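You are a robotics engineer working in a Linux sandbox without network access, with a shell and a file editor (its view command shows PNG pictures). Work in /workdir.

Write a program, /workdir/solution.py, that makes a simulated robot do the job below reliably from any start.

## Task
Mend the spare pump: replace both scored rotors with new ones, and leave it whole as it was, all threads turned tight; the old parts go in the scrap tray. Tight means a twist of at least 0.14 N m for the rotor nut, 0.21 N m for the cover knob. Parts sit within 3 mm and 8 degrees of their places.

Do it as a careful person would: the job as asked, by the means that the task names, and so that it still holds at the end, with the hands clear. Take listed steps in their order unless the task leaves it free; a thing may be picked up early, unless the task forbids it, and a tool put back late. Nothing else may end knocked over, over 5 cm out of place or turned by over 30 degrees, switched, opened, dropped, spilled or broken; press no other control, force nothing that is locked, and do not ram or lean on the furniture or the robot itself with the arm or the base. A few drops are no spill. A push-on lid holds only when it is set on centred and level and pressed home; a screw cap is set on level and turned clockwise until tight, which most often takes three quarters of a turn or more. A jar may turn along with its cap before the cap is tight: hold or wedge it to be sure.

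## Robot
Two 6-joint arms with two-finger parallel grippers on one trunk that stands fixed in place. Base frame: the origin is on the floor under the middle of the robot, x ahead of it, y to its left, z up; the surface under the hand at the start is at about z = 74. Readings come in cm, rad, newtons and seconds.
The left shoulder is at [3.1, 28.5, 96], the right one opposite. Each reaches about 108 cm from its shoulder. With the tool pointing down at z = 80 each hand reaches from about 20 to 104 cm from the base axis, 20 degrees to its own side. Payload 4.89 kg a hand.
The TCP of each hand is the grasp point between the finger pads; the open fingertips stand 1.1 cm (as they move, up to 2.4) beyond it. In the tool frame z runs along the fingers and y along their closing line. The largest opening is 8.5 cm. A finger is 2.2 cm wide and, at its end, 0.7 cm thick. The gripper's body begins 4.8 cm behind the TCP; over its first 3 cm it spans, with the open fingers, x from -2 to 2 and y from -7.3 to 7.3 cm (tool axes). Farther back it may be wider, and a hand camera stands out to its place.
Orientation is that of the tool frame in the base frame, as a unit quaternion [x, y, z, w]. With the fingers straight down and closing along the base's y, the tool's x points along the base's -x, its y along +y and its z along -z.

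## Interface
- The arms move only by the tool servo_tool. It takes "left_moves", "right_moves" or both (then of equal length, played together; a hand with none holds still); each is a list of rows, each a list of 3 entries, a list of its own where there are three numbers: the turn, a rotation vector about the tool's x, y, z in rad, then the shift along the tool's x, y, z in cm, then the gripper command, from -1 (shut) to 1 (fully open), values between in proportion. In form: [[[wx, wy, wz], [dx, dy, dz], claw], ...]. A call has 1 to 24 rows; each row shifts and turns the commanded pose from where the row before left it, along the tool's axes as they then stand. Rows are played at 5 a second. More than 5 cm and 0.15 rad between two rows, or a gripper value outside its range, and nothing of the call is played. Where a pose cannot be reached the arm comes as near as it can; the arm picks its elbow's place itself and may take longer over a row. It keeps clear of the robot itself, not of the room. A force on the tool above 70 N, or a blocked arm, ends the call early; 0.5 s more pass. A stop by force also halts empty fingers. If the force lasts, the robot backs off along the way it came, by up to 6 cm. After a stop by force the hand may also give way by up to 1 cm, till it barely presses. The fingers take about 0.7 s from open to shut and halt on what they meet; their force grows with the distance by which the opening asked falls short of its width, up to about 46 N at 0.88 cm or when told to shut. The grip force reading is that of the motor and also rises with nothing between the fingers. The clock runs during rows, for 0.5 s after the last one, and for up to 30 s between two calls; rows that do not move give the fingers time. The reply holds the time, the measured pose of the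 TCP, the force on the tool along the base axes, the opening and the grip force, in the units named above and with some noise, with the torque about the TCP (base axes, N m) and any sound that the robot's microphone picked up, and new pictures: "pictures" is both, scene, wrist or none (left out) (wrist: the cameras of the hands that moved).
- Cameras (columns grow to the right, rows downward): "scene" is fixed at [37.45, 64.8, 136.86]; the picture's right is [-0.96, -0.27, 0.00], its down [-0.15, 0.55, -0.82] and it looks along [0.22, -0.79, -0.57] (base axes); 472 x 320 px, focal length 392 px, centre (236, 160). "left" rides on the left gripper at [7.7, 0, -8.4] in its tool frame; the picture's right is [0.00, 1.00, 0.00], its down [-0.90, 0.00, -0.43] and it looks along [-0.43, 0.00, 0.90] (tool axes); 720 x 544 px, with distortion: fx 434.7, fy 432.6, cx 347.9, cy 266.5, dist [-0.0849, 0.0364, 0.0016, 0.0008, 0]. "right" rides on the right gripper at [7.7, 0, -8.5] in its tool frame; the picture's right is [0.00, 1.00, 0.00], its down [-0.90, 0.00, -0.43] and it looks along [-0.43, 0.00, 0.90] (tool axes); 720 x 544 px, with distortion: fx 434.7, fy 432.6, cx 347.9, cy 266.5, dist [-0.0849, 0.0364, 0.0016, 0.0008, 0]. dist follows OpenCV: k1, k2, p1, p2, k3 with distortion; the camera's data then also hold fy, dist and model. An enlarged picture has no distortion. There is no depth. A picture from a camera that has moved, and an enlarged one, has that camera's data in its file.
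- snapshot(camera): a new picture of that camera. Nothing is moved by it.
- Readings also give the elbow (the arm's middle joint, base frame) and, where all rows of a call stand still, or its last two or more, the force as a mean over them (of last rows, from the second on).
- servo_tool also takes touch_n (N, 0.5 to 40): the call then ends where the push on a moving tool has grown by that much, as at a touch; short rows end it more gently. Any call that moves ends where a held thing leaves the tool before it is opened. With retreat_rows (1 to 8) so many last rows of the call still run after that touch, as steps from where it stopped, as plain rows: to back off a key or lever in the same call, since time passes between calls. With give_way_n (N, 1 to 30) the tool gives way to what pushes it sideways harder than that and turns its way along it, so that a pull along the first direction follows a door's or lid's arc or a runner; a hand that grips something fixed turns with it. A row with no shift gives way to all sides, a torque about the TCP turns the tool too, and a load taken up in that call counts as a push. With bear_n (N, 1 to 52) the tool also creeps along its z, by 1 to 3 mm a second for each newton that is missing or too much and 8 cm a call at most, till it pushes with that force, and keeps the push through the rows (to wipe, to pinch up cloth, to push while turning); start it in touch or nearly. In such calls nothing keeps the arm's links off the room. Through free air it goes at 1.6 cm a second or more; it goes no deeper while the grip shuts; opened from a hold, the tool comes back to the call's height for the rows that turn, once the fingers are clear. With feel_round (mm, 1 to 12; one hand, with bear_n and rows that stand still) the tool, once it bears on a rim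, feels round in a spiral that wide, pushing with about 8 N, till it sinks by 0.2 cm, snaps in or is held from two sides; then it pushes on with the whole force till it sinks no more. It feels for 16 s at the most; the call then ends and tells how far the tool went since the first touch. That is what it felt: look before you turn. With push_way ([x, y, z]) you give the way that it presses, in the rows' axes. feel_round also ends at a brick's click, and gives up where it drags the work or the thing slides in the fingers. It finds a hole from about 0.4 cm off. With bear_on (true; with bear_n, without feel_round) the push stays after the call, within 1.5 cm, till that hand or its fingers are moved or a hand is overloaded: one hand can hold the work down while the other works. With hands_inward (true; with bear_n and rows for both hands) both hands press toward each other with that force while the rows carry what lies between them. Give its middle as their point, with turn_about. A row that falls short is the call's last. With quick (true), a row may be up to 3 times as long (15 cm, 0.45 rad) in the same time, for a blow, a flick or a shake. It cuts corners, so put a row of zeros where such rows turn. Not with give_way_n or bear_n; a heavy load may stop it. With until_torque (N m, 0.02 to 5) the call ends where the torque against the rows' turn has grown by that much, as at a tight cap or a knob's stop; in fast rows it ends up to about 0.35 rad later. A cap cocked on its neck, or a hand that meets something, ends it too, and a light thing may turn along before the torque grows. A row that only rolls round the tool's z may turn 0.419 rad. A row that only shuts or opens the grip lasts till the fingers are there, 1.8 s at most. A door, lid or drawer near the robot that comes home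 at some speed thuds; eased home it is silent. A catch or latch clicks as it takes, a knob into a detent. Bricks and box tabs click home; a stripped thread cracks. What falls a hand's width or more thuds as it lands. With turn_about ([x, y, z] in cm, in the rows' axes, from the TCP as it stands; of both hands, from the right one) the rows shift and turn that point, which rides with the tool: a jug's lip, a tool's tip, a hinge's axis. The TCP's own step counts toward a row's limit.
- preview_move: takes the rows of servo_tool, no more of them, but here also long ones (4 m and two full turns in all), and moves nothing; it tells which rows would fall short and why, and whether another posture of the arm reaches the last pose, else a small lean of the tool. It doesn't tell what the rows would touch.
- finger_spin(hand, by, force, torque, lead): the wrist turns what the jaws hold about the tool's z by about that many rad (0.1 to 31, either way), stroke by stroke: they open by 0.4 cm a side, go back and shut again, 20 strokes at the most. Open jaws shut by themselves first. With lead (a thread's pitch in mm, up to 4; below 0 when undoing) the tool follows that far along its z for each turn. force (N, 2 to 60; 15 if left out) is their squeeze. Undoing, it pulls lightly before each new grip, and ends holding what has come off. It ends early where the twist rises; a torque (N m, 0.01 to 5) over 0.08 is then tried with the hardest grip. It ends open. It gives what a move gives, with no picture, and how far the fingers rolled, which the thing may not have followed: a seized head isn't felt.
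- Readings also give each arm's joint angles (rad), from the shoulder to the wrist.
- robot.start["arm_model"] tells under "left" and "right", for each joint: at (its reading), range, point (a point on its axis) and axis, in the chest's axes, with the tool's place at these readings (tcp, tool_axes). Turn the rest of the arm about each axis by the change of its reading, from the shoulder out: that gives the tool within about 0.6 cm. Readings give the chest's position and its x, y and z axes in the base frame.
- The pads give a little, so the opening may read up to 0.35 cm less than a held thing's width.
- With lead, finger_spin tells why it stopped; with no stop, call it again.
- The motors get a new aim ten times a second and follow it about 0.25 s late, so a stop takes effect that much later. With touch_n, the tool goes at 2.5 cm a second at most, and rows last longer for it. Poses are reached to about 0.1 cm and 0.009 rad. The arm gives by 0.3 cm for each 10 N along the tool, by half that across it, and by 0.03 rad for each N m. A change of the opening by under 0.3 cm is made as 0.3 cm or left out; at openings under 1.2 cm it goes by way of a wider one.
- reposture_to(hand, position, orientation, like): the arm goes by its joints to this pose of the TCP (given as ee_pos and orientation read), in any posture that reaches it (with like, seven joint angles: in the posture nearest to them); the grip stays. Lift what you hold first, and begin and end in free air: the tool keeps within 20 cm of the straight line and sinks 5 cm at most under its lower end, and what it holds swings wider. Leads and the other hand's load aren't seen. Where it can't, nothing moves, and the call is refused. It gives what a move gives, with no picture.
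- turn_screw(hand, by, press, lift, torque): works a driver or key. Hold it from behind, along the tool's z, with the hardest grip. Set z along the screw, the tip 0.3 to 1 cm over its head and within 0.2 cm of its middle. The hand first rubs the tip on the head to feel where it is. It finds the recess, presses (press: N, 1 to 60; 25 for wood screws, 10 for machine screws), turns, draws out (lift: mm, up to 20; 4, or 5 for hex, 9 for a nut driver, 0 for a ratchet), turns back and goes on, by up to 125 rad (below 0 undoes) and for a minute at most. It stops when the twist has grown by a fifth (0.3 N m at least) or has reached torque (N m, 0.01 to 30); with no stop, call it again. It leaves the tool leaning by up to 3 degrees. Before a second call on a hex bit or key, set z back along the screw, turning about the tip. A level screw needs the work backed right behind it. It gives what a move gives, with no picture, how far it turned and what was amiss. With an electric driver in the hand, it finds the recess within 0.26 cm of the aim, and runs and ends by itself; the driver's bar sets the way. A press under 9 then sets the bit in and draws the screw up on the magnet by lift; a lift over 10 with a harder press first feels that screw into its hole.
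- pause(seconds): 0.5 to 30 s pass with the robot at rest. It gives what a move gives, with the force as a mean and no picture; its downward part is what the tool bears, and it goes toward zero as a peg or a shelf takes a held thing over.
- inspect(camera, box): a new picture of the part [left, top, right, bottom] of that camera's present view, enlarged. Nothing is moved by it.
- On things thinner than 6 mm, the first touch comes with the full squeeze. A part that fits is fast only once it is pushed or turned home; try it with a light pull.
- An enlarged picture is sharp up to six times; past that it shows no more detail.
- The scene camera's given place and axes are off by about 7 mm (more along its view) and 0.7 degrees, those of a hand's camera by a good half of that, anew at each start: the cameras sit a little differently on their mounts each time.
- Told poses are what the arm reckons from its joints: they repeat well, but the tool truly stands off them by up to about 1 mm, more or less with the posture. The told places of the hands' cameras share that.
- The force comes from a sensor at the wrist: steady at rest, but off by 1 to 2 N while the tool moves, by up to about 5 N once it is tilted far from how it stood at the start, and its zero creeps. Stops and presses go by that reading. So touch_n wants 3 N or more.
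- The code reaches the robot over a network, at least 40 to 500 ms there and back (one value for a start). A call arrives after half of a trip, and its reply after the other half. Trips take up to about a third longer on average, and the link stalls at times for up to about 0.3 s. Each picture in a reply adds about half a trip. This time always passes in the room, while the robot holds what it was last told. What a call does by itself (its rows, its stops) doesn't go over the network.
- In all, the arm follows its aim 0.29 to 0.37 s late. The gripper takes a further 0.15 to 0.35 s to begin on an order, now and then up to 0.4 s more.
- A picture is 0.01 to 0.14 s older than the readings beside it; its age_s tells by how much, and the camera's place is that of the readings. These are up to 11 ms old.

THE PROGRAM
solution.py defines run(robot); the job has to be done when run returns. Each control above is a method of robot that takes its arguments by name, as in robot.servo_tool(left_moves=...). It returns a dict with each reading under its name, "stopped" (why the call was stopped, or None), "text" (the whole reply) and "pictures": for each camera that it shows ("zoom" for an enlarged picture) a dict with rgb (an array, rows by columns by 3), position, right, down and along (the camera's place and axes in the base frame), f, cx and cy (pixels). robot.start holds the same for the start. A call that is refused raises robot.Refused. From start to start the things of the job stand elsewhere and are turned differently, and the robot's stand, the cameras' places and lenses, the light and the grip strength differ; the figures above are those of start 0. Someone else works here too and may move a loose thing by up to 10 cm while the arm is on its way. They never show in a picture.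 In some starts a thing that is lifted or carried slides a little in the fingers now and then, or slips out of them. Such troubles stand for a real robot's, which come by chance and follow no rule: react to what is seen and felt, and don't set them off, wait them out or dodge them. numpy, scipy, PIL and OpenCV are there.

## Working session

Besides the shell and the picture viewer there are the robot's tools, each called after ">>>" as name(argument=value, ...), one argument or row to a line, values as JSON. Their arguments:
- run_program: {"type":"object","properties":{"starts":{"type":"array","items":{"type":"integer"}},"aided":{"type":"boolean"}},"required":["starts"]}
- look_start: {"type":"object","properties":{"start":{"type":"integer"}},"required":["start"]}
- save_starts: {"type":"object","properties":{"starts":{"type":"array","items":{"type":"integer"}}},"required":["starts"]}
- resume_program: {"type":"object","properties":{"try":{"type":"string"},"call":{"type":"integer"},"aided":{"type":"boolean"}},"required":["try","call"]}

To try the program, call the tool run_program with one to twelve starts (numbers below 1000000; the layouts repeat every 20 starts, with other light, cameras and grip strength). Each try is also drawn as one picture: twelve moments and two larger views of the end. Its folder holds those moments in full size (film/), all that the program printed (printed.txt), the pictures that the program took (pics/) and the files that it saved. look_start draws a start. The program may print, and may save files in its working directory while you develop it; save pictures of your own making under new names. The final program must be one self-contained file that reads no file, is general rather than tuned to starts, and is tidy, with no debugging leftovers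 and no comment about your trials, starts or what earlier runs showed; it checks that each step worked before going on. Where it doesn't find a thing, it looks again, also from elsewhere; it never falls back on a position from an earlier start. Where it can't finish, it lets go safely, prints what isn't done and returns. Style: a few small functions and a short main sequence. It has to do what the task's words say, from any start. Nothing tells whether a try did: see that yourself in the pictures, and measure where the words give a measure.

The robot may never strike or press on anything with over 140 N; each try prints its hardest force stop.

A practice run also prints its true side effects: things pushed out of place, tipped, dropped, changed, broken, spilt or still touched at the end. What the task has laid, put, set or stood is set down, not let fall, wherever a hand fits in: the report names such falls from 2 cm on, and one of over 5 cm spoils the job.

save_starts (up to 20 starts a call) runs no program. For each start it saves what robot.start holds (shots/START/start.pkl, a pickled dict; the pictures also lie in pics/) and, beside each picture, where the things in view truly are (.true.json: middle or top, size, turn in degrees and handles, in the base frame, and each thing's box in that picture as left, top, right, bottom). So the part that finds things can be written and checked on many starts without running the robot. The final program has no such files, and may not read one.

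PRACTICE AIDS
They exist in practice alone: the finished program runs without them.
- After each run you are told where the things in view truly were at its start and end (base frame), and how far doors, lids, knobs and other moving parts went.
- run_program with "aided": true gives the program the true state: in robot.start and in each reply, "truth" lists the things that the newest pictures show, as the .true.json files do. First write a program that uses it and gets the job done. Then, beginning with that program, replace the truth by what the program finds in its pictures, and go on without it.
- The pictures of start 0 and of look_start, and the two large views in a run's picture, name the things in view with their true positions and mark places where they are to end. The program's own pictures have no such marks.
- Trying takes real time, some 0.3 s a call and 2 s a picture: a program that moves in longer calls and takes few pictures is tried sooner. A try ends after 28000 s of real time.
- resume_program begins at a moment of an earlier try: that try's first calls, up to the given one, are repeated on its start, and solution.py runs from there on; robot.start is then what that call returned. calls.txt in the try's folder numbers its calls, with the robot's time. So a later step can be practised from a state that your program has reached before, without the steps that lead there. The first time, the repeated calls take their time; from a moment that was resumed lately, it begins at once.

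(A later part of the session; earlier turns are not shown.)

>>> resume_program(
  try="030_start312",
  call=596,
  aided=true,
)

```text
start 312: the program ran to its end; ended at 1820 s after 175 calls; force stops 0; side effects: none; picture: runs/038_start312/film.png
truly, at the start (base frame, cm): new rotor middle [82.4, 16.8, 75.8], turned 159.0 degrees; new rotor middle [56.3, -9.2, 75.8], turned 67.0 degrees; pump cover middle [71.5, -4.5, 83.3], turned -90.0 degrees; cover knob middle [71.5, 2.3, 84.5], turned -90.0 degrees; cover knob middle [71.5, -11.3, 84.5], turned -90.0 degrees; scrap tray top [61.4, -37.4, 74.4], turned -109.0 degrees; scrap tray middle [61.4, -37.4, 75.5], turned -109.0 degrees
truly, at the end (base frame, cm): new rotor middle [71.5, -2.3, 81.1], turned -180.0 degrees; new rotor middle [71.5, -6.8, 81.1], turned 90.0 degrees; pump cover middle [48.5, -16.0, 75.5], turned -105.0 degrees; rotor nut middle [71.5, -2.3, 83.6], turned -171.0 degrees; rotor nut middle [71.5, -6.8, 83.6], turned -156.0 degrees; cover knob middle [59.6, 9.4, 76.2], turned 34.0 degrees; cover knob middle [59.5, -18.6, 76.2], turned -11.0 degrees; scored rotor middle [65.1, -38.7, 76.2], turned -90.0 degrees; scored rotor middle [58.0, -36.3, 76.2], turned -120.0 degrees; scrap tray top [61.4, -37.4, 74.4], turned -109.0 degrees; pump leaflet middle [96.2, -11.3, 87.3], turned -85.0 degrees; scrap tray middle [61.4, -37.4, 75.5], turned -109.0 degrees
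knob yields -4; knob yields -4; new rotor [71.5, -2.3, 81.1] y-180 t0; new rotor [71.5, -6.8, 81.1] y90 t0; rotor nut [71.5, -2.3, 83.6] y-171 t0; rotor nut [71.5, -6.8, 83.6] y-161 t0; nut yields 0; nut yields -5;
[173 1820s] END  cpu 9 mem 290
```

>>> resume_program(
  try="030_start313",
  call=514,
  aided=true,
)

```text
start 313: the program ran to its end; ended at 1658 s after 177 calls; force stops 0; side effects: none; picture: runs/039_start313/film.png
truly, at the start (base frame, cm): new rotor middle [78.2, 9.7, 75.8], turned 120.0 degrees; new rotor middle [74.3, 23.8, 75.8], turned 27.0 degrees; pump cover middle [71.5, -4.5, 83.3], turned -90.0 degrees; cover knob middle [71.5, 2.3, 84.5], turned -90.0 degrees; cover knob middle [71.5, -11.3, 84.5], turned -90.0 degrees; scrap tray top [63.9, -27.5, 74.4], turned -65.0 degrees; scrap tray middle [63.9, -27.5, 75.5], turned -65.0 degrees
truly, at the end (base frame, cm): new rotor middle [71.5, -6.8, 81.1], turned 90.0 degrees; new rotor middle [71.5, -2.3, 81.1], turned 0.0 degrees; pump cover middle [48.7, -9.1, 75.5], turned -90.0 degrees; rotor nut middle [71.5, -2.3, 83.6], turned 102.0 degrees; rotor nut middle [71.5, -6.8, 83.6], turned -175.0 degrees; cover knob middle [59.4, 9.4, 76.2], turned -26.0 degrees; cover knob middle [58.2, -15.6, 76.2], turned -20.0 degrees; scored rotor middle [60.7, -29.3, 76.2], turned -45.0 degrees; scored rotor middle [67.7, -26.1, 76.2], turned -90.0 degrees; scrap tray top [63.9, -27.5, 74.4], turned -65.0 degrees; pump leaflet middle [95.8, 2.4, 87.3], turned -84.0 degrees; scrap tray middle [63.9, -27.5, 75.5], turned -65.0 degrees
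knob yields -3; knob yields -7; new rotor [71.5, -6.8, 81.1] y90 t0; new rotor [71.5, -2.3, 81.1] y0 t0; rotor nut [71.5, -2.3, 83.6] y102 t0; rotor nut [71.5, -6.8, 83.6] y-177 t0; nut yields 0; nut yields -2;
[175 1658s] END  cpu 9 mem 292
```

>>> resume_program(
  try="030_start314",
  call=505,
  aided=true,
)

```text
start 314: the program ran to its end; ended at 1718 s after 178 calls; force stops 0; side effects: none; picture: runs/040_start314/film.png
truly, at the start (base frame, cm): new rotor middle [66.3, 0.7, 75.8], turned 172.0 degrees; new rotor middle [82.6, 23.4, 75.8], turned 51.0 degrees; pump cover middle [81.5, 0.5, 83.3], turned -90.0 degrees; cover knob middle [81.5, 7.3, 84.5], turned -90.0 degrees; cover knob middle [81.5, -6.3, 84.5], turned -90.0 degrees; scrap tray top [68.7, -20.1, 74.4], turned -127.0 degrees; scrap tray middle [68.7, -20.1, 75.5], turned -127.0 degrees
truly, at the end (base frame, cm): new rotor middle [81.5, 2.7, 81.1], turned -180.0 degrees; new rotor middle [81.5, -1.8, 81.1], turned 90.0 degrees; pump cover middle [68.0, 25.6, 75.5], turned -60.0 degrees; rotor nut middle [81.5, 2.7, 83.6], turned -160.0 degrees; rotor nut middle [81.5, -1.8, 83.6], turned -152.0 degrees; cover knob middle [69.6, 14.4, 76.2], turned -22.0 degrees; cover knob middle [70.0, -4.6, 76.2], turned -19.0 degrees; pump leaflet middle [104.0, -3.6, 87.3], turned -95.0 degrees; scrap tray middle [68.7, -20.1, 75.5], turned -127.0 degrees
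knob yields -6; knob yields -7; new rotor [81.5, 2.7, 81.1] y-180 t0; new rotor [81.5, -1.8, 81.1] y90 t0; rotor nut [81.5, 2.7, 83.6] y-162 t0; rotor nut [81.5, -1.8, 83.6] y-154 t0; nut yields -2; nut yields -2;
[176 1718s] END  cpu 9 mem 293
```

>>> resume_program(
  try="030_start315",
  call=510,
  aided=true,
)

```text
start 315: the program ran to its end; ended at 1701 s after 178 calls; force stops 0; side effects: none; picture: runs/041_start315/film.png
truly, at the start (base frame, cm): new rotor middle [72.0, 2.4, 75.8], turned 92.0 degrees; new rotor middle [75.8, 19.9, 75.8], turned -29.0 degrees; pump cover middle [81.5, 0.5, 83.3], turned -90.0 degrees; cover knob middle [81.5, 7.3, 84.5], turned -90.0 degrees; cover knob middle [81.5, -6.3, 84.5], turned -90.0 degrees; scrap tray top [79.1, -36.3, 74.4], turned -97.0 degrees
truly, at the end (base frame, cm): new rotor middle [81.5, -1.8, 81.1], turned 90.0 degrees; new rotor middle [81.5, 2.7, 81.1], turned -1.0 degrees; pump cover middle [67.9, 25.5, 75.5], turned -75.0 degrees; rotor nut middle [81.5, 2.7, 83.6], turned -151.0 degrees; rotor nut middle [81.5, -1.8, 83.6], turned -153.0 degrees; cover knob middle [69.6, 14.4, 76.2], turned -14.0 degrees; cover knob middle [69.6, -13.6, 76.2], turned -17.0 degrees; scored rotor middle [83.1, -37.0, 76.2], turned -75.0 degrees; scored rotor middle [75.6, -36.1, 76.2], turned -120.0 degrees; scrap tray top [79.1, -36.3, 74.4], turned -97.0 degrees; pump leaflet middle [105.6, -7.4, 87.3], turned -83.0 degrees; scrap tray middle [79.1, -36.3, 75.5], turned -97.0 degrees
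knob yields -5; knob yields -3; new rotor [81.5, -1.8, 81.1] y90 t0; new rotor [81.5, 2.7, 81.1] y-1 t0; rotor nut [81.5, 2.7, 83.6] y-153 t0; rotor nut [81.5, -1.8, 83.6] y-158 t0; nut yields -2; nut yields -5;
[176 1701s] END  cpu 9 mem 294
```

```bash
cd /workdir && cp final_v1.py solution.py; ls runs | tail -10
```

```text
032_start310
033_start306
034_start307
035_start308
036_start309
037_start311
038_start312
039_start313
040_start314
041_start315
```

```bash
cd /workdir && cmp solution.py runs/030_start315/solution.py && cmp solution.py runs/029_start212/solution.py && echo "solution.py is the tested file"; grep -n "open(\|pickle\|truth\|import dev\|/workdir" solution.py; awk 'length>120' solution.py | wc -l; cat runs/029_*/printed.txt runs/030_*/printed.txt | sed 's/the \(cover knob\|cover\|rotor nut\|new rotor\|scored rotor\)/X/' | sort | uniq -c; echo tries with slips: $(grep -l slipped runs/029_*/printed.txt runs/030_*/printed.txt | wc -l); for f in $(grep -l "Not done" runs/018_*/printed.txt); do echo "== $f"; grep Mishap $f | uniq -c | tail -5; grep -m1 "Not done" $f; done
```

```text
solution.py is the tested file
0
      1 Mishap: X doesn't run down its thread as it should.
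      5 Mishap: X isn't between the fingers.
     23 Mishap: X slipped out of the fingers.
      3 Mishap: X's thread didn't catch.
      3 Mishap: something is in the way of the fingers at X.
tries with slips: 10
== runs/018_start100/printed.txt
      1 Mishap: the new rotor slipped out of the fingers.
      1 Mishap: the cover knob slipped out of the fingers.
      7 Mishap: the cover knob isn't to be seen.
Not done: put on (cover knob)
== runs/018_start114/printed.txt
      8 Mishap: the cover knob isn't to be seen.
Not done: put on (cover knob)
== runs/018_start116/printed.txt
      1 Mishap: the cover knob isn't between the fingers.
      7 Mishap: the cover knob isn't to be seen.
Not done: put on (cover knob)
```

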